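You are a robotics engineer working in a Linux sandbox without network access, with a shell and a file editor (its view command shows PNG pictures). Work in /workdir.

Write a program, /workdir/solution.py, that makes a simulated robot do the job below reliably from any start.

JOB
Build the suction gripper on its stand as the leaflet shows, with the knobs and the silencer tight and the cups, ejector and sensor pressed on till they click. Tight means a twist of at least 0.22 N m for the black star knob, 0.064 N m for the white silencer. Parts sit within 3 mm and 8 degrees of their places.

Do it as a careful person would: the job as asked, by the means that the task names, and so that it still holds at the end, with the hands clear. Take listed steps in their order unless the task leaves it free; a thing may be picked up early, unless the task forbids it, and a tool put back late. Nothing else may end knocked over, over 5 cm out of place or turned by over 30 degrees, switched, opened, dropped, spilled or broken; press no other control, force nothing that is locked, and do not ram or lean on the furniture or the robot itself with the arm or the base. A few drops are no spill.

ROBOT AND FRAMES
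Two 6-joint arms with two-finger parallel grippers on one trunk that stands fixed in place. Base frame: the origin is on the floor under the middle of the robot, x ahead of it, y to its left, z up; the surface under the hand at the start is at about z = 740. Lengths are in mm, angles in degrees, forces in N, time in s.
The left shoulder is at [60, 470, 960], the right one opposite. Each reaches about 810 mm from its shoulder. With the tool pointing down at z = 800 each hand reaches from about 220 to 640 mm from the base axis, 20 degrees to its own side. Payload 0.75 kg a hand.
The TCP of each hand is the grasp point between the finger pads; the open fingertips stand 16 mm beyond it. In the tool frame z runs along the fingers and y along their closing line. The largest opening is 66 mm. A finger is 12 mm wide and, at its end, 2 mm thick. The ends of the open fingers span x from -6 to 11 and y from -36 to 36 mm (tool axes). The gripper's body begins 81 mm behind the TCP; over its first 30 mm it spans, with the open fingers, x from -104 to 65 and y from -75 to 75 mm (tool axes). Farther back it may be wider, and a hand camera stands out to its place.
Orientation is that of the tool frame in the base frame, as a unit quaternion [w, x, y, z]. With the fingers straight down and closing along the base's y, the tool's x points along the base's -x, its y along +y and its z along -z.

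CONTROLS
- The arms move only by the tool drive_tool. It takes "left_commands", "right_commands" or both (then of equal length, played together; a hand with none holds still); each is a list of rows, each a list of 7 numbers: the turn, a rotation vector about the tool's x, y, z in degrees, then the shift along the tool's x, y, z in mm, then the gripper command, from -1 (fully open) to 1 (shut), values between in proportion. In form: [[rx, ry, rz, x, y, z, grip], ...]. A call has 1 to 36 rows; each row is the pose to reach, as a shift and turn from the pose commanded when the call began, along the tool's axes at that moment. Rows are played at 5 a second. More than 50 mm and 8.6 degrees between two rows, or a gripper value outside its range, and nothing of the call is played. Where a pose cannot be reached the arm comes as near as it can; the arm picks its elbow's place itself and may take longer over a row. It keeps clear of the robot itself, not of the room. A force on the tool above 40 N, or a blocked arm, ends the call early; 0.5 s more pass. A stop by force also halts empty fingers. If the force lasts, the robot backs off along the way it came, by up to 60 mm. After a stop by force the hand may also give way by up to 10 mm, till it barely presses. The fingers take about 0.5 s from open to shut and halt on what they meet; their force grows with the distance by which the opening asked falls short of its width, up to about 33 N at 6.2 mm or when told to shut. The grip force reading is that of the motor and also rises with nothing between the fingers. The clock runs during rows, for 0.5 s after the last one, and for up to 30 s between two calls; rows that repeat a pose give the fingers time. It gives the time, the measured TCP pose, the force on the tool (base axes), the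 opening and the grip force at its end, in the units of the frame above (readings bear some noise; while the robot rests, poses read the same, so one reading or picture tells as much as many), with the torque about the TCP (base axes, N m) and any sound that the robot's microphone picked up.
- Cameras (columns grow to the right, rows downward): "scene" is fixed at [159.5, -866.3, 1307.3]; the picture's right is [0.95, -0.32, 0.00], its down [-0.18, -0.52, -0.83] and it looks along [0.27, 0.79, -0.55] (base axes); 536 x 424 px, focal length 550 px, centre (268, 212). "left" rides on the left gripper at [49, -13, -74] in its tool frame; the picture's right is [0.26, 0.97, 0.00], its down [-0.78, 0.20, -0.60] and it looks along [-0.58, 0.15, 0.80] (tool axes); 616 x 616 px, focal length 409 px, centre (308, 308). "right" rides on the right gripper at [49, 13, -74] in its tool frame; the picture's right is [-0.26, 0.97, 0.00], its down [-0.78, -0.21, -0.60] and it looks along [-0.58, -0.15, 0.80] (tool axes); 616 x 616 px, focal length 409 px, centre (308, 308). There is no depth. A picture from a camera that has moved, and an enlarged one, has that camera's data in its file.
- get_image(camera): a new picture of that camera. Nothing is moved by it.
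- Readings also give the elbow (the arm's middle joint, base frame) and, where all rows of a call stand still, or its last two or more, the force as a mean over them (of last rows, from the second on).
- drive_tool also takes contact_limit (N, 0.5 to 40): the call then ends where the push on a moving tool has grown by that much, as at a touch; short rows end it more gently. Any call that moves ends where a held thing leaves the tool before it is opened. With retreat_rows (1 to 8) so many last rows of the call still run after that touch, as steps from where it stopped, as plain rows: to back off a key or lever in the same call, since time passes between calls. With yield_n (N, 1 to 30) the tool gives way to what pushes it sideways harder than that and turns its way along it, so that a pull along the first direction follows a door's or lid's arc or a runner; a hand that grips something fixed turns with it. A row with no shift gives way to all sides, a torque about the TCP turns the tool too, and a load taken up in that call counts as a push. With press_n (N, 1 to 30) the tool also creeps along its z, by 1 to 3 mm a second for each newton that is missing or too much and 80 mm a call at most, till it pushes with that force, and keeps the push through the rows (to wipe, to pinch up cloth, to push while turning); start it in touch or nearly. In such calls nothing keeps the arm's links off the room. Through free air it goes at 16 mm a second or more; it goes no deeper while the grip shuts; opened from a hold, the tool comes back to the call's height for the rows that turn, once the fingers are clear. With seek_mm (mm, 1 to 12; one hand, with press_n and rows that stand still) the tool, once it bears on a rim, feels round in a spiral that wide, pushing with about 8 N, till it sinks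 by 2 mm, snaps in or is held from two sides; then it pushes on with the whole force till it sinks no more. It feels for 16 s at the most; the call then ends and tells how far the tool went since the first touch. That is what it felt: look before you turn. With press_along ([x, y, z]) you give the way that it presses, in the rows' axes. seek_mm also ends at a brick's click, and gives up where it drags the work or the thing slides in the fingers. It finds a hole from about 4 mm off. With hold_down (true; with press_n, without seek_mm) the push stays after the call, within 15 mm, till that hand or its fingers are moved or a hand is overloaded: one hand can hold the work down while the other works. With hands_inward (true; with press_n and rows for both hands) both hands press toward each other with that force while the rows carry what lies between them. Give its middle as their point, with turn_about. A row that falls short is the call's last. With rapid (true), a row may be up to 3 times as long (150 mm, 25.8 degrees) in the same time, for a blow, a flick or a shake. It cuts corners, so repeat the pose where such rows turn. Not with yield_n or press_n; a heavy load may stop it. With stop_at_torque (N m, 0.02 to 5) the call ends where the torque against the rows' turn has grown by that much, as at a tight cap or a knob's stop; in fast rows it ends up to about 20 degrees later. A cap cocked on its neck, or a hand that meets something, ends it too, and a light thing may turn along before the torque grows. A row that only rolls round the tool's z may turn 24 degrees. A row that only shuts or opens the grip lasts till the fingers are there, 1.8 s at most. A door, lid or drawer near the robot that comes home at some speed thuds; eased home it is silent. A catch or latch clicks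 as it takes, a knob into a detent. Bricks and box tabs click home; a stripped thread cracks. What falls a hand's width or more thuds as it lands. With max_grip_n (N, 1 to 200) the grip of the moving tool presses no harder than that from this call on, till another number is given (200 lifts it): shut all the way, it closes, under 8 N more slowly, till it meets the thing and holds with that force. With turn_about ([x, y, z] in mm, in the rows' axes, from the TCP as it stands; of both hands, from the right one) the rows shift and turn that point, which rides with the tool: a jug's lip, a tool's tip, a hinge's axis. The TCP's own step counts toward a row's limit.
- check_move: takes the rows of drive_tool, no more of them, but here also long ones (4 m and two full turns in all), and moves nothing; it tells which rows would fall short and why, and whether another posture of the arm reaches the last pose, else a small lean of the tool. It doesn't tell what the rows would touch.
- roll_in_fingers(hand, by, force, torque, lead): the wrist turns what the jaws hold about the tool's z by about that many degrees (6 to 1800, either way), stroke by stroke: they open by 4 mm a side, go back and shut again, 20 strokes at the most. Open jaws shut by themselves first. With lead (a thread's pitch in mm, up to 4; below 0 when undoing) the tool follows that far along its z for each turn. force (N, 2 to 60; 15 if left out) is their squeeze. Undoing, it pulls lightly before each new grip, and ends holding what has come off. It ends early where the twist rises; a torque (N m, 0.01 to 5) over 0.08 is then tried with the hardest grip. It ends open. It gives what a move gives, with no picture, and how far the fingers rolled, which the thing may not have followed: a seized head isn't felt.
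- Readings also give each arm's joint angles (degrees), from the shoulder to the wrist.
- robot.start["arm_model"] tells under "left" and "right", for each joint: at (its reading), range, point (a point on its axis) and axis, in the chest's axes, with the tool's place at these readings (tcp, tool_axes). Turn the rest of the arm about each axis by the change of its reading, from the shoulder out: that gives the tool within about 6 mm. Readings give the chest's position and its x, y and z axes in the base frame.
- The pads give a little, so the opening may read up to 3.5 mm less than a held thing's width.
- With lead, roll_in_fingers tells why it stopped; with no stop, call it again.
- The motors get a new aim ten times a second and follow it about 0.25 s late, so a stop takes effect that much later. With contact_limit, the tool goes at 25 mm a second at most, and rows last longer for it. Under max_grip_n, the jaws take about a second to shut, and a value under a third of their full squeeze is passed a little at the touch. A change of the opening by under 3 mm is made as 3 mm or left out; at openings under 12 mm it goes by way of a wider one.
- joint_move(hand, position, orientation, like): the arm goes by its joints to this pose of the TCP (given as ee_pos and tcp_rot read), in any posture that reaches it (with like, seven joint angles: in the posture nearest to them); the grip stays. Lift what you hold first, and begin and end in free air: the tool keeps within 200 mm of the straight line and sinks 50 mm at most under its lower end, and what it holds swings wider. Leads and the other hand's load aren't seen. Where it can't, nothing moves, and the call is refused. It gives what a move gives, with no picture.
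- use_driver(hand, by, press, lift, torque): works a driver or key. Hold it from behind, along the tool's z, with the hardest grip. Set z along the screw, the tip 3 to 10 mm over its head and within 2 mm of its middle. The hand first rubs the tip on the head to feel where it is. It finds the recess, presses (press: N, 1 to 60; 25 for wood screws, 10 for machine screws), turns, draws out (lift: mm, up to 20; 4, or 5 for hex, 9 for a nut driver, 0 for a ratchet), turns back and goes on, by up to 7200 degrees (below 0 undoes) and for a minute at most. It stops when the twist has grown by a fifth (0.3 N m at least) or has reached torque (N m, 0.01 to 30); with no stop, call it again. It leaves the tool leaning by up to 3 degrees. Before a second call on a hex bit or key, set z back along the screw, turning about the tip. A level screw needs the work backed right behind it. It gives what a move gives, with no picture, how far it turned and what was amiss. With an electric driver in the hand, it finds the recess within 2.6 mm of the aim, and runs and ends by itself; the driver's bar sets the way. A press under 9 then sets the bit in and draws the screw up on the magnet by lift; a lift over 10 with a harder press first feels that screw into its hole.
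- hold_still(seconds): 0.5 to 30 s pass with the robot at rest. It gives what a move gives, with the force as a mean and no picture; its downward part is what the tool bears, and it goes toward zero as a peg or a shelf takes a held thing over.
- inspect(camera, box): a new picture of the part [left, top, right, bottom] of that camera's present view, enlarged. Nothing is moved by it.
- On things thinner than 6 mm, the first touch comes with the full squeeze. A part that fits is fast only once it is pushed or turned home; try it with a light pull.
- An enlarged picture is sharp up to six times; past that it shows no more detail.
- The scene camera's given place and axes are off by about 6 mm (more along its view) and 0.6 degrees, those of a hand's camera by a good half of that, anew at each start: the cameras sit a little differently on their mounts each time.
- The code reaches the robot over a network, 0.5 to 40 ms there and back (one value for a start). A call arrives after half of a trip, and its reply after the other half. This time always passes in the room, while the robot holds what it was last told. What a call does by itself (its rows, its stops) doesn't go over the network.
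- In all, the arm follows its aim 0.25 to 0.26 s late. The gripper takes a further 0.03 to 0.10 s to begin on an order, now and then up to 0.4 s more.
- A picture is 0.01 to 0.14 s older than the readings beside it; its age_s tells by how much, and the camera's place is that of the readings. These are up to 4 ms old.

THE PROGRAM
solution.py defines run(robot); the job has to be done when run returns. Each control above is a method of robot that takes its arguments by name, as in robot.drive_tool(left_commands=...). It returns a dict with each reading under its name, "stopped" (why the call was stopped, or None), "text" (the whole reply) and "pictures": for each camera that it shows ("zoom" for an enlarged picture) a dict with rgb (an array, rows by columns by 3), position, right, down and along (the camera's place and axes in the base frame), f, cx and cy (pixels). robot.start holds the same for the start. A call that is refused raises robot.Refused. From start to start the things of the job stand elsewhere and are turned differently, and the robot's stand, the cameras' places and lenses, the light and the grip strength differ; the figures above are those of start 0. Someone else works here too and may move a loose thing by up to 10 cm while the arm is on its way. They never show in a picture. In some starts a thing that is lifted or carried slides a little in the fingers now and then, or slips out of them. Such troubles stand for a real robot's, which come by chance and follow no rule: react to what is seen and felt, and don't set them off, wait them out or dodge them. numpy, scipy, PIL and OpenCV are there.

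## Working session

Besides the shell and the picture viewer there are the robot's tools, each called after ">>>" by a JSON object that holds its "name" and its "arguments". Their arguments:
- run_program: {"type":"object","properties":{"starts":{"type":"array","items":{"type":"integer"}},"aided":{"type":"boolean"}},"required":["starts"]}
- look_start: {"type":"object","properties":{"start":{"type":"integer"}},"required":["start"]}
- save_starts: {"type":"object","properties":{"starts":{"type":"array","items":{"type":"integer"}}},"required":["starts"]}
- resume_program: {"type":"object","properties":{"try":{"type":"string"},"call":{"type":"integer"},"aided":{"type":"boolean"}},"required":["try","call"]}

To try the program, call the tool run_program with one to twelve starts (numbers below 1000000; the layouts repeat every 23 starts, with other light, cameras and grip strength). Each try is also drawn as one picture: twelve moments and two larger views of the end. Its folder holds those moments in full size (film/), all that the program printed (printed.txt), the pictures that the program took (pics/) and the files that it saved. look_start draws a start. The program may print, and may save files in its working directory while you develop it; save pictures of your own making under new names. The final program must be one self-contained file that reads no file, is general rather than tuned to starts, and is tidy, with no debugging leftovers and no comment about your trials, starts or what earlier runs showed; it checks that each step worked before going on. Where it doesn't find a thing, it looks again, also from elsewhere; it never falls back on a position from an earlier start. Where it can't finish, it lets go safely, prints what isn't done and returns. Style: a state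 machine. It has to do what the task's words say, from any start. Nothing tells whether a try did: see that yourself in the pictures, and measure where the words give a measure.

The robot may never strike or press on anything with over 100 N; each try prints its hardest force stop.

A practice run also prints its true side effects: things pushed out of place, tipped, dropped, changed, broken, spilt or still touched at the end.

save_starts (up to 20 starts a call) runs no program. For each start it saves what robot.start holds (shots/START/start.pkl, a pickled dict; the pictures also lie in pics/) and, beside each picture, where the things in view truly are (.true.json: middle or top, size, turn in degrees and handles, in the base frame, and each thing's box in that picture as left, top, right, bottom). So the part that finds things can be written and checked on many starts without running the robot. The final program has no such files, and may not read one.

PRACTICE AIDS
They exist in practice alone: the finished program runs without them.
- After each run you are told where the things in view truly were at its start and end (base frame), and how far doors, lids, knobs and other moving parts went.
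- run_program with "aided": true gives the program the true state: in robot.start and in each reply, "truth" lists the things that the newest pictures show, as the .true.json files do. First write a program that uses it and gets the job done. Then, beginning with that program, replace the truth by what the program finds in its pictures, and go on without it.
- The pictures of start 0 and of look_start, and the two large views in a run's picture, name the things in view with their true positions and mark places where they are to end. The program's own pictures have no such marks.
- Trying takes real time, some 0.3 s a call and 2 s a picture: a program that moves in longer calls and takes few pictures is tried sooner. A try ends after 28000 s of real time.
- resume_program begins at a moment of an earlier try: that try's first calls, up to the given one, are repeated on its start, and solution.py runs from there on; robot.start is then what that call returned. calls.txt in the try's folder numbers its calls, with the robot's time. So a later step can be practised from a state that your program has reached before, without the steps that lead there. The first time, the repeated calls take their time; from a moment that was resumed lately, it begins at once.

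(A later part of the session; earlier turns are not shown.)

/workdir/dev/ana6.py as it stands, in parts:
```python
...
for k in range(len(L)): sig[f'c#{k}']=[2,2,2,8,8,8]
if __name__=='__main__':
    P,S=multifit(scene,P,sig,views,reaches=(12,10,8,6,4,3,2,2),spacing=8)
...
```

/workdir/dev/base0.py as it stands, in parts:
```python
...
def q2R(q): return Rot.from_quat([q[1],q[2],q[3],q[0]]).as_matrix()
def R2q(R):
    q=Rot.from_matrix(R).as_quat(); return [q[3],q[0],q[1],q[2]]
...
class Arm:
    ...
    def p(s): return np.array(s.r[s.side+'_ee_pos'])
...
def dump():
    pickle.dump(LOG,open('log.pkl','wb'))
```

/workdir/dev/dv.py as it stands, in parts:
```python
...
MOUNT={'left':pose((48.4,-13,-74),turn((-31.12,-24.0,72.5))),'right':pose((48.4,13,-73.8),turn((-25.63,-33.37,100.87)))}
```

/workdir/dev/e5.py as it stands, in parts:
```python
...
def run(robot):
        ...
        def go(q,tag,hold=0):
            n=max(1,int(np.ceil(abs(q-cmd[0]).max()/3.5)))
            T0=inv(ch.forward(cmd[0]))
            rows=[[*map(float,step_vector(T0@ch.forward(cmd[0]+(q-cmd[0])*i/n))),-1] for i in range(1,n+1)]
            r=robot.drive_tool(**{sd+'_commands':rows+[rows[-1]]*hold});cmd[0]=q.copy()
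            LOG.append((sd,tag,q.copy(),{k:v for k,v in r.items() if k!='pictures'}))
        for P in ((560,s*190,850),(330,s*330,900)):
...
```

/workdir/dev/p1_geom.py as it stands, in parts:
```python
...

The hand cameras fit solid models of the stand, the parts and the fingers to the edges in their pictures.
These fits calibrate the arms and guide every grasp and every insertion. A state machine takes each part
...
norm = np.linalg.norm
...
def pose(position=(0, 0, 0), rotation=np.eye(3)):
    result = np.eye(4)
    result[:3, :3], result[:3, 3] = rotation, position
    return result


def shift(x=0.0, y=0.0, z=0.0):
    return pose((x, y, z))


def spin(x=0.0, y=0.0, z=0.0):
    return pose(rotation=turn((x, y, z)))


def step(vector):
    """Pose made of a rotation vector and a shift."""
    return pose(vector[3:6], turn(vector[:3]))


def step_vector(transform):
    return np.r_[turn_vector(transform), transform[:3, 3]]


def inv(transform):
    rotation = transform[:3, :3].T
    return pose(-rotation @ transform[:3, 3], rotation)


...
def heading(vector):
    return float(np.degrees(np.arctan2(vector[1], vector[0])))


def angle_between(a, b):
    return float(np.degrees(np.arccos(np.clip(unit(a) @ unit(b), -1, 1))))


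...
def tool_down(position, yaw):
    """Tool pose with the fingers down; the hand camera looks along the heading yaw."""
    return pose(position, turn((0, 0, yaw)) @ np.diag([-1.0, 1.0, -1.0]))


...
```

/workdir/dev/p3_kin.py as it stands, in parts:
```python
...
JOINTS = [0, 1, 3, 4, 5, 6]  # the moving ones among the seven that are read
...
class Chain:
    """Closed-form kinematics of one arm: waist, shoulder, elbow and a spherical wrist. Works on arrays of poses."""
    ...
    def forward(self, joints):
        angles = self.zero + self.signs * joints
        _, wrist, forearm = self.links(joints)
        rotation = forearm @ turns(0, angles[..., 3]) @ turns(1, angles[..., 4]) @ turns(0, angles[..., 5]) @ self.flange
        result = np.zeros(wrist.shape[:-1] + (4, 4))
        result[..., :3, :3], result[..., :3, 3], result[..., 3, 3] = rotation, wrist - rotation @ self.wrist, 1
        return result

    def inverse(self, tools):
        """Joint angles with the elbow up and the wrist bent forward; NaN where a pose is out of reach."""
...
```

>>> {"name": "run_program", "arguments": {"starts": [0,2], "aided": true}}

```text
start 0: the program crashed; ended at 4 s after 2 calls; force stops 0; side effects: none; picture: runs/007_start0/film.png
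truly, at the start (base frame, mm): green spring middle [282.0, 51.0, 751.0], turned 8.0 degrees; red cross arm middle [293.0, 291.0, 769.0], turned 178.0 degrees; red cross arm middle [439.0, -327.0, 769.0], turned 88.0 degrees; green spring middle [383.0, 207.0, 751.0], turned 109.0 degrees; green spring middle [352.0, -380.0, 751.0], turned -180.0 degrees; brass collar middle [672.0, 312.0, 746.0], turned -124.0 degrees; brass collar middle [404.0, 397.0, 746.0], turned -12.0 degrees; brass collar middle [458.0, -387.0, 746.0], turned -145.0 degrees; green spring middle [515.0, -47.0, 751.0], turned -8.0 degrees; brass collar middle [618.0, -192.0, 746.0], turned 17.0 degrees; blue suction cup middle [454.0, 236.0, 754.0], turned -178.0 degrees; blue suction cup middle [556.0, 267.0, 754.0], turned 123.0 degrees; black star knob middle [454.0, 178.0, 753.0], turned 115.0 degrees; blue suction cup middle [335.0, -439.0, 754.0], turned 33.0 degrees; blue suction cup middle [280.0, -285.0, 754.0], turned 65.0 degrees; grey vacuum ejector middle [536.0, 193.0, 751.0], turned -45.0 degrees
truly, at the end (base frame, mm): green spring middle [282.0, 51.0, 751.0], turned 8.0 degrees; red cross arm middle [293.0, 291.0, 769.0], turned 178.0 degrees; red cross arm middle [439.0, -327.0, 769.0], turned 88.0 degrees; green spring middle [383.0, 207.0, 751.0], turned 109.0 degrees; green spring middle [352.0, -380.0, 751.0], turned -180.0 degrees; brass collar middle [672.0, 312.0, 746.0], turned -124.0 degrees; brass collar middle [404.0, 397.0, 746.0], turned -12.0 degrees; brass collar middle [458.0, -387.0, 746.0], turned -145.0 degrees; green spring middle [515.0, -47.0, 751.0], turned -8.0 degrees; brass collar middle [618.0, -192.0, 746.0], turned 17.0 degrees; blue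 suction cup middle [454.0, 236.0, 754.0], turned -178.0 degrees; blue suction cup middle [556.0, 267.0, 754.0], turned 123.0 degrees; black star knob middle [454.0, 178.0, 753.0], turned 115.0 degrees; blue suction cup middle [335.0, -439.0, 754.0], turned 33.0 degrees; blue suction cup middle [280.0, -285.0, 754.0], turned 65.0 degrees; grey vacuum ejector middle [536.0, 193.0, 751.0], turned -45.0 degrees
Traceback (most recent call last):
  File "solution.py", line 267, in run
    go(q-3,'pre');go(q,'up')
                  ~~^^^^^^^^
  File "solution.py", line 263, in go
    r=robot.drive_tool(**{sd+'_commands':rows+[rows[-1]]*hold});cmd[0]=q.copy()
Refused: row 1 steps farther than a row can; nothing moved

start 2: the program crashed; ended at 4 s after 2 calls; force stops 0; side effects: none; picture: runs/007_start2/film.png
truly, at the start (base frame, mm): green spring middle [655.0, 272.0, 751.0], turned 45.0 degrees; red cross arm middle [343.0, 447.0, 769.0], turned 51.0 degrees; red cross arm middle [422.0, -315.0, 769.0], turned 105.0 degrees; green spring middle [504.0, 24.0, 751.0], turned 21.0 degrees; green spring middle [408.0, -237.0, 751.0], turned -17.0 degrees; brass collar middle [557.0, -70.0, 746.0], turned -136.0 degrees; brass collar middle [350.0, -377.0, 746.0], turned -39.0 degrees; green spring middle [336.0, -255.0, 751.0], turned 154.0 degrees; brass collar middle [514.0, -63.0, 746.0], turned 119.0 degrees; blue suction cup middle [465.0, 255.0, 754.0], turned 141.0 degrees; blue suction cup middle [245.0, 281.0, 754.0], turned 40.0 degrees; black star knob middle [523.0, 78.0, 753.0], turned 154.0 degrees; blue suction cup middle [572.0, -210.0, 754.0], turned -27.0 degrees; blue suction cup middle [474.0, -423.0, 754.0], turned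 -178.0 degrees; grey vacuum ejector middle [560.0, 241.0, 751.0], turned 130.0 degrees; black star knob middle [276.0, -39.0, 753.0], turned -107.0 degrees
truly, at the end (base frame, mm): green spring middle [655.0, 272.0, 751.0], turned 45.0 degrees; red cross arm middle [343.0, 447.0, 769.0], turned 51.0 degrees; red cross arm middle [422.0, -315.0, 769.0], turned 105.0 degrees; green spring middle [504.0, 24.0, 751.0], turned 21.0 degrees; green spring middle [408.0, -237.0, 751.0], turned -17.0 degrees; brass collar middle [557.0, -70.0, 746.0], turned -136.0 degrees; brass collar middle [350.0, -377.0, 746.0], turned -39.0 degrees; green spring middle [336.0, -255.0, 751.0], turned 154.0 degrees; brass collar middle [514.0, -63.0, 746.0], turned 119.0 degrees; blue suction cup middle [465.0, 255.0, 754.0], turned 141.0 degrees; blue suction cup middle [245.0, 281.0, 754.0], turned 40.0 degrees; black star knob middle [523.0, 78.0, 753.0], turned 154.0 degrees; blue suction cup middle [572.0, -210.0, 754.0], turned -27.0 degrees; blue suction cup middle [474.0, -423.0, 754.0], turned -178.0 degrees; grey vacuum ejector middle [560.0, 241.0, 751.0], turned 130.0 degrees; black star knob middle [276.0, -39.0, 753.0], turned -107.0 degrees
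Traceback (most recent call last):
  File "solution.py", line 267, in run
    go(q-3,'pre');go(q,'up')
                  ~~^^^^^^^^
  File "solution.py", line 263, in go
    r=robot.drive_tool(**{sd+'_commands':rows+[rows[-1]]*hold});cmd[0]=q.copy()
Refused: row 1 steps farther than a row can; nothing moved
```

```bash
cd /workdir/dev; sed -i 's|max()/3.5)|max()/2.0)|' e5.py; cat p1_geom.py p3_kin.py e5.py > ../solution.py
```

```text
(no output)
```

>>> {"name": "run_program", "arguments": {"starts": [0], "aided": true}}

```text
start 0: the program crashed; ended at 31 s after 27 calls; force stops 0; side effects: none; picture: runs/008_start0/film.png
truly, at the start (base frame, mm): green spring middle [282.0, 51.0, 751.0], turned 8.0 degrees; red cross arm middle [293.0, 291.0, 769.0], turned 178.0 degrees; red cross arm middle [439.0, -327.0, 769.0], turned 88.0 degrees; green spring middle [383.0, 207.0, 751.0], turned 109.0 degrees; green spring middle [352.0, -380.0, 751.0], turned -180.0 degrees; brass collar middle [672.0, 312.0, 746.0], turned -124.0 degrees; brass collar middle [404.0, 397.0, 746.0], turned -12.0 degrees; brass collar middle [458.0, -387.0, 746.0], turned -145.0 degrees; green spring middle [515.0, -47.0, 751.0], turned -8.0 degrees; brass collar middle [618.0, -192.0, 746.0], turned 17.0 degrees; blue suction cup middle [454.0, 236.0, 754.0], turned -178.0 degrees; blue suction cup middle [556.0, 267.0, 754.0], turned 123.0 degrees; black star knob middle [454.0, 178.0, 753.0], turned 115.0 degrees; blue suction cup middle [335.0, -439.0, 754.0], turned 33.0 degrees; blue suction cup middle [280.0, -285.0, 754.0], turned 65.0 degrees; grey vacuum ejector middle [536.0, 193.0, 751.0], turned -45.0 degrees
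truly, at the end (base frame, mm): green spring middle [282.0, 51.0, 751.0], turned 8.0 degrees; red cross arm middle [293.0, 291.0, 769.0], turned 178.0 degrees; red cross arm middle [439.0, -327.0, 769.0], turned 88.0 degrees; green spring middle [383.0, 207.0, 751.0], turned 109.0 degrees; green spring middle [352.0, -380.0, 751.0], turned -180.0 degrees; brass collar middle [672.0, 312.0, 746.0], turned -124.0 degrees; brass collar middle [404.0, 397.0, 746.0], turned -12.0 degrees; brass collar middle [458.0, -387.0, 746.0], turned -145.0 degrees; green spring middle [515.0, -47.0, 751.0], turned -8.0 degrees; brass collar middle [618.0, -192.0, 746.0], turned 17.0 degrees; blue suction cup middle [454.0, 236.0, 754.0], turned -178.0 degrees; blue suction cup middle [556.0, 267.0, 754.0], turned 123.0 degrees; black star knob middle [454.0, 178.0, 753.0], turned 115.0 degrees; blue suction cup middle [335.0, -439.0, 754.0], turned 33.0 degrees; blue suction cup middle [280.0, -285.0, 754.0], turned 65.0 degrees; grey vacuum ejector middle [536.0, 193.0, 751.0], turned -45.0 degrees
Traceback (most recent call last):
  File "solution.py", line 267, in run
    go(q-3,'pre');go(q,'up')
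    ~~^^^^^^^^^^^
  File "solution.py", line 263, in go
    r=robot.drive_tool(**{sd+'_commands':rows+[rows[-1]]*hold});cmd[0]=q.copy()
Refused: the rows must be a list of 1 to 36 entries
```

```bash
cd /workdir/dev; python3 - <<'E'
s=open('e5.py').read()
a=s.index("            n=max(1");b=s.index("            LOG.append")
s=s[:a]+'''            T=ch.forward(np.linspace(cmd[0],q,21));d=np.array([step_vector(inv(a)@b) for a,b in zip(T,T[1:])])
            n=max(1,int(np.ceil(20*max(norm(d[:,:3],axis=1).max()/7,norm(d[:,3:],axis=1).max()/40))))
            path=list(np.linspace(cmd[0],q,n+1)[1:])+[q]*hold
            for k in range(0,len(path),20):
                T0=inv(ch.forward(cmd[0]))
                r=robot.drive_tool(**{sd+'_commands':[[*map(float,step_vector(T0@ch.forward(p))),-1] for p in path[k:k+20]]});cmd[0]=path[k:k+20][-1].copy()
'''+s[b:]
open('e5.py','w').write(s)
E
cat p1_geom.py p3_kin.py e5.py > ../solution.py
```

```text
(no output)
```

>>> {"name": "run_program", "arguments": {"starts": [0], "aided": true}}

```text
start 0: the program ran to its end; ended at 111 s after 107 calls; force stops 0; side effects: none; picture: runs/009_start0/film.png
truly, at the start (base frame, mm): green spring middle [282.0, 51.0, 751.0], turned 8.0 degrees; red cross arm middle [293.0, 291.0, 769.0], turned 178.0 degrees; red cross arm middle [439.0, -327.0, 769.0], turned 88.0 degrees; green spring middle [383.0, 207.0, 751.0], turned 109.0 degrees; green spring middle [352.0, -380.0, 751.0], turned -180.0 degrees; brass collar middle [672.0, 312.0, 746.0], turned -124.0 degrees; brass collar middle [404.0, 397.0, 746.0], turned -12.0 degrees; brass collar middle [458.0, -387.0, 746.0], turned -145.0 degrees; green spring middle [515.0, -47.0, 751.0], turned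 -8.0 degrees; brass collar middle [618.0, -192.0, 746.0], turned 17.0 degrees; blue suction cup middle [454.0, 236.0, 754.0], turned -178.0 degrees; blue suction cup middle [556.0, 267.0, 754.0], turned 123.0 degrees; black star knob middle [454.0, 178.0, 753.0], turned 115.0 degrees; blue suction cup middle [335.0, -439.0, 754.0], turned 33.0 degrees; blue suction cup middle [280.0, -285.0, 754.0], turned 65.0 degrees; grey vacuum ejector middle [536.0, 193.0, 751.0], turned -45.0 degrees
truly, at the end (base frame, mm): green spring middle [282.0, 51.0, 751.0], turned 8.0 degrees; red cross arm middle [293.0, 291.0, 769.0], turned 178.0 degrees; red cross arm middle [439.0, -327.0, 769.0], turned 88.0 degrees; green spring middle [383.0, 207.0, 751.0], turned 109.0 degrees; green spring middle [352.0, -380.0, 751.0], turned -180.0 degrees; brass collar middle [672.0, 312.0, 746.0], turned -124.0 degrees; brass collar middle [404.0, 397.0, 746.0], turned -12.0 degrees; brass collar middle [458.0, -387.0, 746.0], turned -145.0 degrees; brass collar middle [618.0, -192.0, 746.0], turned 17.0 degrees; blue suction cup middle [454.0, 236.0, 754.0], turned -178.0 degrees; blue suction cup middle [556.0, 267.0, 754.0], turned 123.0 degrees; blue suction cup middle [335.0, -439.0, 754.0], turned 33.0 degrees; blue suction cup middle [280.0, -285.0, 754.0], turned 65.0 degrees; grey vacuum ejector middle [536.0, 193.0, 751.0], turned -45.0 degrees; white silencer middle [673.0, -275.0, 749.0], turned -42.0 degrees; part sensor middle [536.0, -208.0, 749.0], turned 41.0 degrees
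{'position': array([309.1, 355.4, 999.1]), 'right': array([0.2857, 0.9583, 0.0082]), 'down': array([ 0.6603, -0.2031,  0.723 ]), 'along': array([ 0.6945, -0.2011, -0.6908]), 'f': 409.4, 'cx': 308.0, 'cy': 308.0, 'age_s': 0.119}
clock: 111.3
left_ee_pos: [328.6, 399.0, 998.6]
left_tcp_rot: [-0.002, 0.002, 1.0, -0.006]
left_wrist_force: [1.0, 0.0, -0.2]
left_moment: [0.0, -0.04, -0.07]
left_grip_width: 66.0
left_finger_force: 0.2
left_joint angles: [14.3, -13.9, 0.0, 116.8, 0.7, 77.2, 13.9]
left_elbow: [45.9, 473.9, 1266.0]
right_ee_pos: [327.4, -398.7, 994.0]
right_tcp_rot: [-0.008, -0.007, 1.0, 0.003]
right_wrist_force: [0.6, 1.8, -4.2]
right_moment: [-0.05, -0.07, 0.14]
right_grip_width: 66.0
right_finger_force: 0.0
right_joint angles: [14.5, -13.5, 0.0, 117.3, 0.5, 76.9, 13.5]
right_elbow: [47.9, -472.8, 1266.0]
right joints allow a turn about the tool's z of: [160.0, -180.0]
chest position: [0.2, 0.2, 959.9]
chest axes: [[1.0, 0.0, 0.0], [0.0, 1.0, 0.0], [0.0, 0.0, 1.0]]
```

```bash
cd /workdir/dev; cat > t4.py <<'E'
from dv import *
from base0 import q2R
L=pickle.load(open('runs/009_start0/log.pkl','rb'));d=pickle.load(open('shots/0/start.pkl','rb'))
CH={sd:Chain(d['arm_model'][sd],np.array([0,0,960])) for sd in ('left','right')}
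for sd,tag,q,r in L[:53]:
    R=pose(r[sd+'_ee_pos'],q2R(r[sd+'_tcp_rot']));qr=CH[sd].inverse(R)
    print(sd[0],tag.ljust(6),(q-qr),(np.array(r[sd+'_joint angles'])[JOINTS]-qr),R[:3,3]-CH[sd].forward(q)[:3,3],r[sd+'_wrist_force'])
E
python3 t4.py
```

```text
l pre    [ 0.05  0.38 -0.79 -0.55  0.05 -0.25] [ 0.01  0.1  -0.24 -0.04  0.14  0.05] [-2.68 -0.22 -0.66] [-16.2, 7.8, -2.2]
l up     [-0.03  0.15  0.82 -0.25 -0.08  0.27] [ 0.03  0.07 -0.13  0.06  0.11 -0.13] [ 2.4 -2.7  5.8] [1.7, -1.0, 2.3]
l hold   [-0.06  0.09  0.85 -0.28 -0.16  0.25] [-0.    0.01 -0.1   0.13  0.03 -0.06] [ 2.  -2.9  5.3] [1.1, 0.0, 2.5]
l hold   [-0.05  0.12  0.74 -0.28 -0.08  0.25] [ 0.    0.14 -0.21  0.13  0.1  -0.05] [ 1.9 -2.8  5.1] [1.2, -0.3, 2.7]
l hold   [-0.04  0.1   0.51 -0.34 -0.06  0.27] [ 0.02  0.12 -0.14  0.07  0.13 -0.03] [ 1.1 -2.4  3.7] [4.3, -2.0, 2.0]
l hold10 [ 0.   -0.11  0.79 -0.39 -0.35  0.32] [ 0.06 -0.09  0.14  0.02 -0.16  0.02] [ 1.  -2.1  3. ] [3.5, -1.1, 2.3]
l +      [ 0.11 -0.05  0.87 -0.41 -0.22  0.2 ] [ 0.02 -0.08  0.17  0.05 -0.08 -0.05] [ 2.25 -1.65  3.97] [-1.7, 0.6, 3.1]
l +      [ 0.32 -0.11  0.5  -0.66 -0.44  0.36] [ 0.08  0.01  0.05 -0.05 -0.05  0.05] [0.81 0.58 1.53] [-14.2, 8.6, -0.4]
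l +      [ 0.36 -0.23  0.69 -0.54 -0.63  0.4 ] [ 0.06  0.04 -0.11  0.02  0.01  0.04] [1.08 1.3  1.27] [-12.5, 8.6, -0.1]
l -      [ 0.1  -0.91  1.63 -0.59 -0.86  0.11] [ 0.06 -0.19  0.38  0.02 -0.28  0.01] [ 1.3  -1.91 -0.68] [6.3, -2.9, 1.3]
l -      [-0.17 -0.98  1.   -0.5  -1.01 -0.1 ] [ 0.03 -0.01  0.1   0.06 -0.07  0.05] [-2.75 -2.45 -4.56] [-11.5, 6.1, -1.2]
l -      [-0.28 -1.28  0.95 -0.75 -0.46 -0.2 ] [-0.02 -0.06  0.2   0.06 -0.07  0.  ] [-2.67 -4.64 -7.88] [11.7, -7.9, 0.1]
l -      [-0.37 -1.38  0.46 -0.47 -0.39 -0.36] [ 0.04 -0.01 -0.04 -0.01  0.05 -0.02] [ -4.36  -3.67 -11.54] [4.7, -2.4, -3.0]
l -      [-0.29 -1.42  0.24 -0.61  0.04 -0.3 ] [-0.03  0.1  -0.21  0.1   0.12 -0.  ] [ -3.71  -3.73 -13.14] [14.6, -8.9, -2.0]
l -      [-0.27 -1.78  1.02 -0.62 -0.6  -0.19] [ 0.04 -0.21  0.32 -0.06 -0.26  0.05] [ -3.24  -3.74 -12.78] [17.0, -9.3, -2.3]
l -      [-0.23 -1.62  0.39 -0.66 -0.46 -0.19] [ 0.03 -0.1   0.14  0.05 -0.07  0.11] [ -4.63  -2.78 -14.56] [2.2, -0.6, -3.7]
l -      [-0.26 -1.66  0.33 -0.7  -0.69 -0.32] [-0.05  0.01  0.03  0.06 -0.05 -0.07] [ -5.68  -2.66 -15.37] [-3.2, 0.0, -4.4]
l -      [-0.35 -1.71  0.25 -0.55 -0.57 -0.36] [ 0.01  0.01  0.1  -0.04 -0.08  0.04] [ -5.8   -3.18 -16.42] [2.9, -1.1, -3.8]
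l hold10 [-0.24 -1.63  0.35 -0.51 -0.53 -0.25] [ 0.01 -0.01  0.    0.1  -0.04 -0.06] [ -4.6   -2.38 -15.02] [1.5, -1.7, -4.0]
l down   [-0.02 -1.31 -0.88 -0.76 -0.06 -0.16] [ 0.03  0.1  -0.23  0.05  0.23 -0.07] [ -4.87  -0.88 -19.6 ] [0.0, -0.2, -4.6]
l hold   [-0.04 -1.46 -0.43 -0.76 -0.37 -0.16] [ 0.02 -0.04  0.12  0.05 -0.08 -0.06] [ -4.57  -1.18 -18.7 ] [-1.1, 0.0, -4.1]
l hold10 [-0.02 -1.38 -0.38 -0.74 -0.28 -0.03] [ 0.04 -0.06  0.07  0.07 -0.09  0.07] [ -3.97  -1.18 -17.4 ] [-0.4, -0.6, -5.4]
l +      [ 0.33 -0.94  0.11 -0.33  0.19  0.23] [-0.01 -0.02  0.06 -0.02 -0.02  0.02] [ 1.23  2.12 -9.29] [15.6, -6.8, 1.5]
l +      [ 0.32 -0.43  0.22 -0.49  0.    0.26] [-0.02 -0.01 -0.03  0.02 -0.01 -0.04] [ 1.01  1.37 -3.32] [10.3, -4.4, 1.7]
l +      [ 0.2  -0.01  0.62 -0.42 -0.3   0.28] [ 0.05  0.   -0.03 -0.01  0.09 -0.02] [1.27 0.08 3.22] [-2.8, 2.2, 2.2]
l +      [ 0.35  0.06  0.54 -0.35 -0.12  0.44] [ 0.01 -0.02 -0.01  0.06  0.07 -0.06] [2.49 1.55 3.62] [3.7, 0.1, 3.7]
l pre    [-0.25 -0.58  0.76 -0.76 -0.44  0.13] [ 0.05  0.04  0.02 -0.05 -0.05  0.16] [ 0.9  -4.34  0.27] [7.0, -3.7, -1.3]
l up     [ 0.34  0.52  0.43 -0.41  0.18  0.72] [ 0.04 -0.06 -0.02  0.   -0.04 -0.05] [ 3.7 -1.2  4.7] [1.2, 0.3, 3.1]
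l hold   [ 0.33  0.5   0.37 -0.44  0.15  0.7 ] [ 0.03  0.02  0.02 -0.03  0.04 -0.07] [ 3.2 -1.1  4.3] [1.5, -0.1, 3.2]
l hold   [ 0.32  0.5   0.34 -0.44  0.17  0.69] [ 0.02  0.02 -0.01 -0.03  0.06 -0.08] [ 3.1 -1.1  4.2] [1.8, 1.1, 2.1]
l hold   [ 0.31  0.52  0.3  -0.44  0.2   0.67] [ 0.01  0.04 -0.05 -0.03  0.09 -0.1 ] [ 2.9 -1.1  4.1] [0.1, 0.7, 3.8]
l hold10 [ 0.21  0.47  0.29 -0.33  0.12  0.55] [-0.09 -0.01  0.04  0.08  0.01 -0.12] [ 2.5 -1.1  3.8] [1.1, 1.1, 2.0]
l +      [ 0.44  0.5   0.33 -0.67  0.23  0.78] [-0.01 -0.03  0.03  0.1  -0.03 -0.04] [ 3.22 -1.26  4.15] [1.6, 1.1, 4.0]
l +      [ 0.5   0.59  0.26 -0.6   0.33  0.89] [ 0.1   0.02  0.01 -0.09  0.01  0.02] [ 3.44 -0.82  4.28] [1.9, 0.4, 3.7]
l +      [ 0.28  0.68  0.05 -0.41  0.54  0.66] [ 0.04  0.06 -0.05 -0.04  0.07  0.04] [ 2.77 -1.1   3.8 ] [1.4, 1.0, 3.3]
l -      [ 0.    0.45 -0.23 -0.49  0.4   0.4 ] [ 0.    0.07 -0.08  0.02  0.08  0.03] [-0.31 -1.44  1.33] [-0.4, 0.0, 1.0]
l -      [-0.17  0.24 -0.47 -0.69  0.31  0.31] [ 0.08  0.01 -0.07 -0.02  0.05  0.19] [-2.77 -1.82 -0.79] [-0.8, 0.5, -0.2]
l -      [-0.46 -0.04 -0.57 -0.48  0.09 -0.24] [-0.06 -0.02 -0.02  0.13 -0.02 -0.11] [-4.71 -1.92 -2.75] [-3.6, 0.2, -3.2]
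l -      [ 0.02 -0.22 -0.8  -1.03  0.27  0.54] [ 0.07  0.05 -0.1  -0.06  0.1   0.13] [-5.13 -0.66 -4.75] [-1.8, -1.6, -4.5]
l -      [-0.24 -0.24 -0.76 -0.81  0.25  0.15] [-0.04 -0.02 -0.01 -0.    0.03 -0.02] [-5.34 -1.42 -4.79] [-0.7, -1.0, -4.5]
l -      [-0.18 -0.35 -0.49 -0.76  0.09  0.29] [-0.03  0.02  0.02  0.01  0.03  0.07] [-4.12 -1.52 -4.18] [1.7, -2.2, -3.7]
l -      [-0.07 -0.24 -0.8  -0.86  0.23  0.22] [ 0.03  0.08 -0.05 -0.05  0.11  0.05] [-5.18 -0.65 -5.11] [-0.4, -1.2, -3.6]
l -      [-0.16 -0.36 -0.79 -0.69  0.22 -0.11] [-0.01  0.01  0.01  0.07 -0.05 -0.02] [-5.21 -0.71 -5.79] [-1.0, -0.1, -4.6]
l -      [-0.08 -0.35 -0.79 -0.78  0.35  0.25] [ 0.02  0.08 -0.04 -0.07  0.14 -0.02] [-4.63 -0.8  -5.7 ] [-0.4, -1.0, -4.4]
l hold10 [-0.11 -0.27 -0.67 -0.73  0.39  0.31] [-0.01  0.05 -0.02 -0.02  0.07  0.04] [-3.83 -1.2  -4.7 ] [0.9, -1.3, -3.3]
l down   [-0.05 -0.41 -0.88 -1.02  0.02  0.15] [ 0.05  0.01 -0.02 -0.01  0.01  0.09] [-5.69 -1.01 -7.62] [-0.8, -0.9, -5.8]
l hold   [-0.06 -0.45 -0.65 -0.86 -0.07  0.07] [ 0.04 -0.02  0.1   0.05 -0.09  0.  ] [-4.69 -1.01 -6.62] [-0.8, -0.7, -4.9]
l hold10 [-0.07 -0.35 -0.55 -0.83 -0.16 -0.06] [-0.07 -0.03  0.11  0.08 -0.18 -0.13] [-4.39 -1.11 -5.52] [0.7, -1.1, -5.3]
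l +      [ 0.47  0.11 -0.06 -0.75  0.43  0.55] [-0.03  0.04  0.09 -0.03 -0.08 -0.02] [1.19 0.28 0.55] [5.6, -1.6, 0.0]
l +      [ 0.48  0.43  0.21 -0.71  0.34  0.77] [-0.02 -0.05  0.07  0.11 -0.07 -0.1 ] [ 2.5  -0.15  3.87] [0.0, 0.2, 2.7]
l +      [ 0.52  0.5   0.3  -0.91  0.25  1.13] [ 0.02 -0.08  0.05 -0.09 -0.06  0.07] [ 2.62 -0.61  4.62] [1.2, 1.5, 2.0]
l +      [ 0.43  0.7   0.07 -0.62  0.41  0.75] [ 0.03  0.03  0.02 -0.   -0.01  0.08] [ 2.17 -0.18  4.61] [2.0, 0.3, 3.2]
l park   [ 0.01 -0.26 -0.98 -0.6   0.32  0.84] [-0.01  0.04  0.05  0.09 -0.05  0.06] [-3.7 -1.1 -6.2] [-0.3, 0.1, -4.4]
```

```bash
cd /workdir/dev; cat > t4.py <<'E'
from dv import *
from base0 import q2R
L=pickle.load(open('runs/009_start0/log.pkl','rb'));d=pickle.load(open('shots/0/start.pkl','rb'))
CH={sd:Chain(d['arm_model'][sd],np.array([0,0,960])) for sd in ('left','right')}
np.set_printoptions(precision=1)
for sd,tag,q,r in L[53:]:
    if tag=='pre':q0=q+3
    R=pose(r[sd+'_ee_pos'],q2R(r[sd+'_tcp_rot']));qr=np.array(r[sd+'_joint angles'])[JOINTS]
    print(tag.ljust(6),'%5.2f'%(q-q0)[0],qr-q0,R[:3,3]-CH[sd].forward(q0)[:3,3],r[sd+'_wrist_force'],r[sd+'_moment'])
print(q0)
E
python3 t4.py
```

```text
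pre    -3.00 [-2.9 -3.1 -2.7 -2.3 -2.4 -2.6] [ 39.  -22.5  47.7] [-15.8, -8.2, -1.8] [0.03, 0.13, -0.09]
up      0.00 [-0.  -0.2 -0.6  0.4 -0.  -0.2] [2.2 2.3 5.2] [1.9, 1.5, 2.8] [-0.05, -0.11, 0.11]
hold    0.00 [-0.  -0.2 -0.6  0.4 -0.  -0.1] [2.  2.1 4.5] [1.0, 0.3, 2.9] [-0.05, -0.1, 0.09]
hold    0.00 [-0.  -0.1 -0.5  0.4 -0.  -0.1] [1.9 2.1 4.3] [0.2, -0.1, 2.4] [0.01, -0.08, 0.09]
hold    0.00 [-0.  -0.1 -0.5  0.4 -0.  -0.1] [1.8 2.  4.1] [1.0, -0.5, 2.0] [-0.03, -0.08, 0.11]
hold10  0.00 [-0.  -0.1 -0.5  0.4 -0.  -0.1] [1.4 1.8 3.3] [-0.3, -0.4, 2.6] [-0.05, -0.06, 0.09]
+       0.15 [-0.   0.  -0.4  0.6  0.3 -0.1] [-0.4  2.1  1.6] [3.1, 1.0, 2.9] [-0.11, 0.01, 0.04]
+       0.30 [-0.   0.3 -0.3  0.8  0.6 -0.1] [-2.2  1.7 -1.2] [-2.2, -2.2, 2.3] [-0.06, -0.06, 0.09]
+       0.45 [ 0.1  0.7 -0.3  1.   1.1  0.1] [-4.9  1.8 -4.9] [-10.9, -6.2, 1.7] [-0.04, -0.13, 0.06]
-       0.20 [ 0.1  0.8 -0.5  1.   0.8  0.1] [-3.9  2.8 -5.4] [-4.7, -2.4, 0.2] [0.02, 0.11, 0.06]
-      -0.05 [ 0.1  0.8 -0.6  0.6  0.6  0.1] [-2.2  2.1 -5.2] [-3.8, -1.4, -0.4] [0.02, 0.12, 0.02]
-      -0.30 [ 0.1  0.9 -1.2  0.5  0.7  0. ] [ 0.2  2.4 -2.2] [-9.8, -4.5, -2.6] [0.04, -0.02, -0.08]
-      -0.55 [-0.1  0.8 -1.2  0.1 -0.  -0.3] [ 3.7  0.8 -2.3] [1.0, 0.7, -3.1] [0.09, -0.07, -0.08]
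-      -0.80 [-0.3  0.8 -1.3 -0.3  0.1 -0.6] [ 5.3 -2.4 -1.8] [-3.3, -0.9, -3.4] [0.03, 0.11, -0.11]
-      -1.05 [-0.6  0.6 -1.4 -0.3 -0.9 -0.9] [10.8 -3.3  0.9] [11.7, 6.9, -2.7] [0.04, 0.12, -0.12]
-      -1.30 [-0.9  0.6 -2.4 -0.6 -0.2 -1.2] [14.  -5.5  6.3] [-5.4, -1.5, -3.5] [0.17, -0.03, -0.11]
-      -1.55 [-1.1  0.4 -2.4 -0.9 -1.  -1.4] [18.7 -7.2  9.2] [14.4, 8.8, -2.9] [0.01, 0.13, -0.1]
-      -1.80 [-1.5  0.2 -2.4 -1.  -1.1 -1.8] [21.2 -9.9 10.7] [3.8, 2.8, -3.6] [0.03, 0.04, -0.13]
hold10 -1.80 [-1.5  0.1 -2.5 -1.  -1.2 -1.9] [ 21.5 -10.3  12.5] [11.1, 7.1, -2.5] [-0.01, 0.16, -0.09]
down   -4.80 [-4.8 -3.4 -4.4 -4.  -4.7 -4.6] [ 61.6 -39.4  61.7] [5.7, 3.5, -3.0] [0.03, 0.11, -0.1]
hold   -4.80 [-4.8 -3.4 -4.4 -4.  -4.8 -4.6] [ 62.2 -39.2  62.3] [7.6, 4.1, -2.8] [0.03, 0.17, -0.09]
hold10 -4.80 [-4.8 -3.5 -4.4 -4.  -4.8 -4.6] [ 62.5 -39.4  63.3] [7.7, 3.8, -2.5] [0.03, 0.11, -0.06]
+      -4.30 [-4.6 -3.5 -4.5 -3.7 -4.2 -4.5] [ 59.9 -38.1  63.5] [4.3, 2.5, -1.3] [-0.05, -0.1, -0.03]
+      -3.80 [-4.1 -3.5 -4.5 -3.2 -3.6 -4.4] [ 55.  -32.1  63.1] [0.8, -0.3, 2.6] [-0.08, -0.07, 0.07]
+      -3.30 [-3.5 -3.4 -3.9 -2.9 -3.1 -3.8] [ 48.4 -26.9  57.5] [3.3, 1.2, 3.6] [-0.08, -0.1, 0.11]
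+      -2.80 [-3.  -3.1 -2.9 -2.4 -2.8 -3.1] [ 41.3 -23.1  48.2] [-0.9, -1.3, 1.8] [-0.03, -0.09, 0.09]
pre    -3.00 [-2.6 -2.3 -3.8 -2.3 -2.7 -3. ] [39.5 -4.3 31.4] [5.3, 3.4, 0.5] [-0.04, -0.01, -0.03]
up      0.00 [-0.2 -0.6 -0.4  0.3 -0.4 -0.6] [3.7 1.6 4.5] [1.8, -0.4, 2.6] [-0.02, -0.09, 0.17]
hold    0.00 [-0.2 -0.6 -0.3  0.3 -0.4 -0.6] [3.  1.4 3.7] [1.8, 0.3, 3.4] [-0.06, -0.04, 0.14]
hold    0.00 [-0.2 -0.5 -0.3  0.3 -0.4 -0.6] [2.9 1.4 3.5] [0.9, -0.6, 2.7] [-0.09, -0.05, 0.12]
hold    0.00 [-0.2 -0.5 -0.2  0.3 -0.4 -0.6] [2.8 1.4 3.4] [1.2, -0.4, 2.7] [-0.06, -0.07, 0.09]
hold10  0.00 [-0.1 -0.5 -0.2  0.3 -0.4 -0.5] [2.4 1.5 3.3] [0.2, -0.3, 2.9] [-0.03, -0.07, 0.11]
+       0.15 [-0.1 -0.2 -0.2  0.6  0.1 -0.3] [-0.1  1.3  1.7] [0.0, -0.4, 0.9] [-0.02, -0.05, 0.07]
+       0.30 [-0.  -0.1  0.   0.8  0.2 -0. ] [-1.9  1.7  0.5] [0.4, -2.1, 2.2] [0.04, -0.07, 0.06]
+       0.45 [ 0.2 -0.1  0.2  0.8  0.1  0.2] [-3.3  2.4 -0.4] [2.1, -0.1, 3.1] [-0.1, 0.05, 0.05]
-       0.20 [ 0.2 -0.1  0.2  1.   0.2 -0.1] [-3.9  2.8 -0.4] [-2.3, -0.5, -0.3] [0.06, -0.03, -0.11]
-      -0.05 [ 0.2 -0.1  0.2  0.7 -0.2 -0.2] [-2.   2.8 -0.6] [-1.3, -0.5, -0.8] [0.02, 0.06, -0.05]
-      -0.30 [-0.1 -0.1  0.1  0.4 -0.4 -0.6] [-0.2  0.8 -0.2] [0.4, 1.4, -3.7] [-0.11, 0.07, -0.08]
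-      -0.55 [-0.2 -0.1 -0.1  0.1 -0.6 -0.8] [ 2.3 -0.   0.5] [-1.7, -0.4, -4.0] [0.03, 0.13, -0.03]
-      -0.80 [-0.5 -0.4 -0.3  0.1 -0.8 -1.2] [ 5.5 -0.2  2.9] [-1.3, 0.6, -3.7] [0.04, 0.04, -0.11]
-      -1.05 [-0.7 -0.9 -0.5 -0.3 -1.3 -1.2] [ 9.6 -0.4  6.9] [1.6, 1.6, -2.9] [0.02, 0.11, -0.15]
-      -1.30 [-1.  -1.  -0.8 -0.5 -1.4 -1.5] [12.5 -1.6  8.8] [0.6, 1.3, -4.1] [0.0, 0.09, -0.06]
-      -1.55 [-1.2 -1.  -1.2 -0.8 -1.3 -1.6] [15.4 -2.4 10.6] [-0.7, 1.0, -5.5] [0.11, -0.06, -0.12]
-      -1.80 [-1.5 -1.5 -1.2 -1.1 -1.8 -1.8] [18.3 -3.2 13.3] [0.2, 1.7, -3.7] [0.04, 0.11, -0.14]
hold10 -1.80 [-1.5 -1.5 -1.3 -1.1 -1.8 -1.8] [18.9 -3.2 14. ] [1.2, 0.6, -4.2] [0.0, 0.12, -0.07]
down   -4.80 [-4.7 -4.4 -4.1 -3.6 -4.8 -5. ] [ 54.4 -14.7  47.4] [0.4, 0.9, -3.4] [0.05, 0.2, -0.11]
hold   -4.80 [-4.7 -4.4 -4.1 -3.6 -4.8 -5.1] [ 54.8 -14.6  47.7] [0.1, 0.8, -3.9] [0.02, 0.17, -0.11]
hold10 -4.80 [-4.7 -4.5 -4.2 -3.6 -4.8 -5.1] [ 55.5 -14.7  48.6] [-0.2, 0.7, -3.6] [0.05, 0.06, -0.17]
+      -4.30 [-4.7 -4.5 -4.2 -3.6 -4.5 -4.9] [ 54.3 -15.   48.3] [0.2, -1.3, -0.3] [0.04, -0.09, 0.05]
+      -3.80 [-4.3 -4.4 -3.9 -3.1 -4.1 -4.5] [ 50.3 -12.8  46.2] [-0.3, -1.6, 2.0] [0.03, -0.07, 0.05]
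+      -3.30 [-3.9 -4.  -3.4 -2.6 -3.6 -4.4] [ 44.4 -10.7  40. ] [0.7, -0.3, 3.6] [-0.11, 0.01, 0.15]
+      -2.80 [-3.4 -3.3 -3.  -1.9 -3.  -3.6] [38.6 -8.4 33.6] [0.1, -0.3, 1.6] [-0.04, -0.1, 0.05]
park   -12.87 [-12.9 -12.   -6.9   0.5  19.5  16.2] [ -2.6 -68.7  94. ] [0.6, 1.8, -4.2] [-0.05, -0.07, 0.14]
[ 27.4  -1.5 124.2   0.   57.4  -2.7]
```

```bash
cd /workdir/dev; cat > e6.py <<'E'
import pickle
def run(robot):
    LOG=[]
    sd='left';ch=Chain(robot.start['arm_model'][sd],np.array([0,0,960]))
    S=dict(cmd=np.array(robot.start[sd+'_joint angles'])[JOINTS])
    def take(r):
        w,x,y,z=r[sd+'_tcp_rot'];S['T']=pose(r[sd+'_ee_pos'],Rotation.from_quat([x,y,z,w]).as_matrix());S['q']=ch.inverse(S['T']);S['r']=r
    def go(qs,hold=0,mm=40,deg=7):
        path=[];last=S['cmd']
        for q in qs:
            T=ch.forward(np.linspace(last,q,21));d=np.array([step_vector(inv(a)@b) for a,b in zip(T,T[1:])])
            n=max(1,int(np.ceil(20*max(norm(d[:,:3],axis=1).max()/deg,norm(d[:,3:],axis=1).max()/mm))))
            path+=list(np.linspace(last,q,n+1)[1:]);last=q
        path+=[last]*hold
        for k in range(0,len(path),20):
            T0=inv(ch.forward(S['cmd']))
            take(robot.drive_tool(**{sd+'_commands':[[*map(float,step_vector(T0@ch.forward(p))),-1] for p in path[k:k+20]]}));S['cmd']=path[k:k+20][-1].copy()
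    def err(T): return np.r_[S['T'][:3,3]-T[:3,3],angle_between(S['T'][:3,2],T[:3,2])]
    def lean(P,t):
        h=heading(np.array(P)-ch.shoulder);return tool_down(P,h)@spin(y=-t)
    for P,t in (((430,20,880),0),((470,130,870),0),((330,120,870),0),((560,30,840),22),((400,400,830),0),((250,560,830),0)):
        T=lean(P,t);q=ch.inverse(T);ik=lambda dz:ch.inverse(shift(z=dz)@T)
        for strat in ('plain','wind','dither','jm'):
            go([ik(50)+[5,0,0,0,0,5]]);E=[]
            if strat=='plain':
                lag=np.zeros(6);go([ik(25),q]);E.append(err(T))
                for i in range(4): lag+=q-S['q'];go([q+lag]);E.append(err(T))
            if strat=='wind':
                m=q-ik(25);s=np.where(abs(m)>.1,np.sign(m),1);w=s*np.maximum(abs(m),[1.2,2.5,2,1.2,1.2,1.2]);lag=np.zeros(6)
                for i in range(4):
                    if i: lag+=q-S['q']
                    go([q-w+lag,q-w+lag,q-w*.6+lag,q-w*.3+lag,q-w*.1+lag,q+lag],1);E.append(err(T))
            if strat=='dither':
                lag=np.zeros(6);A=np.array([.9,2,1.5,.7,.8,.8])*[1,1,-1,1,1,1]
                for i in range(4):
                    if i: lag+=q-S['q']
                    go([q+lag+A*(-1)**k*(1-k/8) for k in range(9)]);E.append(err(T))
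            if strat=='jm':
                x,y,z,w=Rotation.from_matrix(T[:3,:3]).as_quat();lag=np.zeros(6)
                take(robot.joint_move(hand=sd,position=[*map(float,T[:3,3])],orientation=[*map(float,(w,x,y,z))]));S['cmd']=q.copy();E.append(err(T))
                txt=S['r']['text']
            for dz in (-8,-25):
                go([ik(dz)+lag],1,mm=6);E.append(err(shift(z=dz)@T))
            LOG.append((P,strat,np.array(E),lag.copy()))
    print(txt)
    pickle.dump(LOG,open('log.pkl','wb'))
E
cat p1_geom.py p3_kin.py e6.py > ../solution.py
```

```text
(no output)
```

>>> {"name": "run_program", "arguments": {"starts": [0], "aided": true}}

```text
start 0: the program crashed; ended at 0 s after 0 calls; force stops 0; side effects: none; picture: runs/010_start0/film.png
truly, at the start (base frame, mm): green spring middle [282.0, 51.0, 751.0], turned 8.0 degrees; red cross arm middle [293.0, 291.0, 769.0], turned 178.0 degrees; red cross arm middle [439.0, -327.0, 769.0], turned 88.0 degrees; green spring middle [383.0, 207.0, 751.0], turned 109.0 degrees; green spring middle [352.0, -380.0, 751.0], turned -180.0 degrees; brass collar middle [672.0, 312.0, 746.0], turned -124.0 degrees; brass collar middle [404.0, 397.0, 746.0], turned -12.0 degrees; brass collar middle [458.0, -387.0, 746.0], turned -145.0 degrees; green spring middle [515.0, -47.0, 751.0], turned -8.0 degrees; brass collar middle [618.0, -192.0, 746.0], turned 17.0 degrees; blue suction cup middle [454.0, 236.0, 754.0], turned -178.0 degrees; blue suction cup middle [556.0, 267.0, 754.0], turned 123.0 degrees; black star knob middle [454.0, 178.0, 753.0], turned 115.0 degrees; blue suction cup middle [335.0, -439.0, 754.0], turned 33.0 degrees; blue suction cup middle [280.0, -285.0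, 754.0], turned 65.0 degrees; grey vacuum ejector middle [536.0, 193.0, 751.0], turned -45.0 degrees
truly, at the end (base frame, mm): green spring middle [282.0, 51.0, 751.0], turned 8.0 degrees; red cross arm middle [293.0, 291.0, 769.0], turned 178.0 degrees; red cross arm middle [439.0, -327.0, 769.0], turned 88.0 degrees; green spring middle [383.0, 207.0, 751.0], turned 109.0 degrees; green spring middle [352.0, -380.0, 751.0], turned -180.0 degrees; brass collar middle [672.0, 312.0, 746.0], turned -124.0 degrees; brass collar middle [404.0, 397.0, 746.0], turned -12.0 degrees; brass collar middle [458.0, -387.0, 746.0], turned -145.0 degrees; green spring middle [515.0, -47.0, 751.0], turned -8.0 degrees; brass collar middle [618.0, -192.0, 746.0], turned 17.0 degrees; blue suction cup middle [454.0, 236.0, 754.0], turned -178.0 degrees; blue suction cup middle [556.0, 267.0, 754.0], turned 123.0 degrees; black star knob middle [454.0, 178.0, 753.0], turned 115.0 degrees; blue suction cup middle [335.0, -439.0, 754.0], turned 33.0 degrees; blue suction cup middle [280.0, -285.0, 754.0], turned 65.0 degrees; grey vacuum ejector middle [536.0, 193.0, 751.0], turned -45.0 degrees
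  r = _umath_linalg.det(a, signature=signature)
Traceback (most recent call last):
  File "solution.py", line 274, in run
    go([ik(50)+[5,0,0,0,0,5]]);E=[]
    ~~^^^^^^^^^^^^^^^^^^^^^^^^
  File "solution.py", line 261, in go
    T=ch.forward(np.linspace(last,q,21));d=np.array([step_vector(inv(a)@b) for a,b in zip(T,T[1:])])
                                                     ~~~~~~~~~~~^^^^^^^^^^
  File "solution.py", line 51, in step_vector
    return np.r_[turn_vector(transform), transform[:3, 3]]
                 ~~~~~~~~~~~^^^^^^^^^^^
  File "solution.py", line 28, in turn_vector
    return np.degrees(Rotation.from_matrix(matrix[:3, :3]).as_rotvec())
                      ~~~~~~~~~~~~~~~~~~~~^^^^^^^^^^^^^^^^
  File "scipy/spatial/transform/_rotation.pyx", line 1159, in scipy.spatial.transform._rotation.Rotation.from_matrix
numpy.linalg.LinAlgError: SVD did not converge
```

```bash
cd /workdir/dev; cat > mock.py <<'E'
"""kinematic stand-in for the robot: checks rows, no pictures"""
import sys,runpy
from dv import *
from base0 import q2R,R2q
class Refused(Exception): pass
class Mock:
    Refused=Refused
    def __init__(s,st=0):
        s.start=pickle.load(open(f'/workdir/shots/{st}/start.pkl','rb'));s.r={k:v for k,v in s.start.items() if k not in('pictures','arm_model')}
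        s.ch={d:Chain(s.start['arm_model'][d],np.array([0,0,960])) for d in('left','right')}
        s.T={d:pose(s.r[d+'_ee_pos'],q2R(s.r[d+'_tcp_rot'])) for d in s.ch};s.calls=0;s.rows=0;s.pics=0
    def put(s,d,T):
        q=s.ch[d].inverse(T);assert np.isfinite(q).all(),('unreachable',d,T[:3,3])
        assert (q>=s.ch[d].limits[:,0]).all() and (q<=s.ch[d].limits[:,1]).all(),('limit',q)
        s.T[d]=T;s.r[d+'_ee_pos']=list(T[:3,3]);s.r[d+'_tcp_rot']=R2q(T[:3,:3]);s.r[d+'_joint angles']=list(np.insert(q,2,0))
    def drive_tool(s,**kw):
        s.calls+=1
        for d in s.ch:
            rows=kw.get(d+'_commands')
            if rows is None: continue
            json.dumps(kw);assert 1<=len(rows)<=36,len(rows);R=np.array(rows);D=np.diff(np.vstack([np.zeros(7),R]),axis=0);s.rows+=len(rows)
            assert norm(D[:,:3],axis=1).max()<=8.6 and norm(D[:,3:6],axis=1).max()<=50,D
            T0=s.T[d]
            for r in R: s.put(d,T0@step(r))
            s.r[d+'_grip_width']=33*(1-R[-1,6])
        return dict(s.r,pictures={})
    def joint_move(s,hand,position,orientation,**k):
        s.calls+=1;s.put(hand,pose(position,q2R(orientation)));return dict(s.r)
    def hold_still(s,**k): return dict(s.r)
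    def roll_in_fingers(s,**k): return dict(s.r)
    def get_image(s,camera):
        s.pics+=1;p=dict(s.start['pictures'][camera])
        if camera in s.T:
            C=s.T[camera]@MOUNT[camera];p.update(position=C[:3,3],right=C[:3,0],down=C[:3,1],along=C[:3,2])
        return dict(pictures={camera:p})
    def inspect(s,camera,box): return dict(pictures={'zoom':s.get_image(camera)['pictures'][camera]})
if __name__=='__main__':
    os.makedirs('/tmp/mock',exist_ok=True);os.chdir('/tmp/mock')
    m=Mock(int(sys.argv[1]) if len(sys.argv)>1 else 0);runpy.run_path('/workdir/solution.py')['run'](m);print('ok calls',m.calls,'rows',m.rows,'pics',m.pics)
E
sed -i 's/((430,20,880),0),((470,130,870),0)/((420,30,870),0),((470,130,870),0)/; s/go(\[ik(50)+/go([ik(25)+/' e6.py; cat p1_geom.py p3_kin.py e6.py > ../solution.py; python3 mock.py | tail -1
```

```text
ok calls 156 rows 685 pics 0
```

>>> {"name": "run_program", "arguments": {"starts": [0], "aided": true}}

```text
start 0: the program ran to its end; ended at 222 s after 156 calls; force stops 0; side effects: none; picture: runs/011_start0/film.png
truly, at the start (base frame, mm): green spring middle [282.0, 51.0, 751.0], turned 8.0 degrees; red cross arm middle [293.0, 291.0, 769.0], turned 178.0 degrees; red cross arm middle [439.0, -327.0, 769.0], turned 88.0 degrees; green spring middle [383.0, 207.0, 751.0], turned 109.0 degrees; green spring middle [352.0, -380.0, 751.0], turned -180.0 degrees; brass collar middle [672.0, 312.0, 746.0], turned -124.0 degrees; brass collar middle [404.0, 397.0, 746.0], turned -12.0 degrees; brass collar middle [458.0, -387.0, 746.0], turned -145.0 degrees; green spring middle [515.0, -47.0, 751.0], turned -8.0 degrees; brass collar middle [618.0, -192.0, 746.0], turned 17.0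 degrees; blue suction cup middle [454.0, 236.0, 754.0], turned -178.0 degrees; blue suction cup middle [556.0, 267.0, 754.0], turned 123.0 degrees; black star knob middle [454.0, 178.0, 753.0], turned 115.0 degrees; blue suction cup middle [335.0, -439.0, 754.0], turned 33.0 degrees; blue suction cup middle [280.0, -285.0, 754.0], turned 65.0 degrees; grey vacuum ejector middle [536.0, 193.0, 751.0], turned -45.0 degrees
truly, at the end (base frame, mm): green spring middle [282.0, 51.0, 751.0], turned 8.0 degrees; red cross arm middle [293.0, 291.0, 769.0], turned 178.0 degrees; red cross arm middle [439.0, -327.0, 769.0], turned 88.0 degrees; green spring middle [383.0, 207.0, 751.0], turned 109.0 degrees; green spring middle [352.0, -380.0, 751.0], turned -180.0 degrees; brass collar middle [672.0, 312.0, 746.0], turned -124.0 degrees; brass collar middle [404.0, 397.0, 746.0], turned -12.0 degrees; brass collar middle [458.0, -387.0, 746.0], turned -145.0 degrees; green spring middle [515.0, -47.0, 751.0], turned -8.0 degrees; brass collar middle [618.0, -192.0, 746.0], turned 17.0 degrees; blue suction cup middle [454.0, 236.0, 754.0], turned -178.0 degrees; blue suction cup middle [556.0, 267.0, 754.0], turned 123.0 degrees; black star knob middle [454.0, 178.0, 753.0], turned 115.0 degrees; blue suction cup middle [335.0, -439.0, 754.0], turned 33.0 degrees; blue suction cup middle [280.0, -285.0, 754.0], turned 65.0 degrees; grey vacuum ejector middle [536.0, 110.0, 751.0], turned -58.0 degrees
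clock: 219.8
left_ee_pos: [250.8, 558.7, 830.0]
left_tcp_rot: [-0.001, -0.218, 0.976, 0.001]
left_wrist_force: [1.6, -0.4, 3.5]
left_moment: [-0.05, 0.07, 0.09]
left_grip_width: 66.0
left_finger_force: 0.0
left_joint angles: [-24.9, -6.6, 0.0, 148.2, -0.1, 38.5, 0.4]
left_elbow: [82.0, 480.0, 1265.1]
right_ee_pos: [324.0, -140.6, 1042.9]
right_tcp_rot: [-0.007, -0.003, 1.0, -0.008]
right_wrist_force: [0.6, -1.0, 0.1]
right_moment: [-0.02, -0.01, 0.0]
right_grip_width: 66.0
right_finger_force: 0.1
right_joint angles: [51.2, 13.2, 0.0, 76.0, 0.1, 92.0, 50.9]
right_elbow: [139.0, -371.0, 1239.2]
chest position: [0.2, 0.2, 959.9]
chest axes: [[1.0, 0.0, 0.0], [0.0, 1.0, 0.0], [0.0, 0.0, 1.0]]
```

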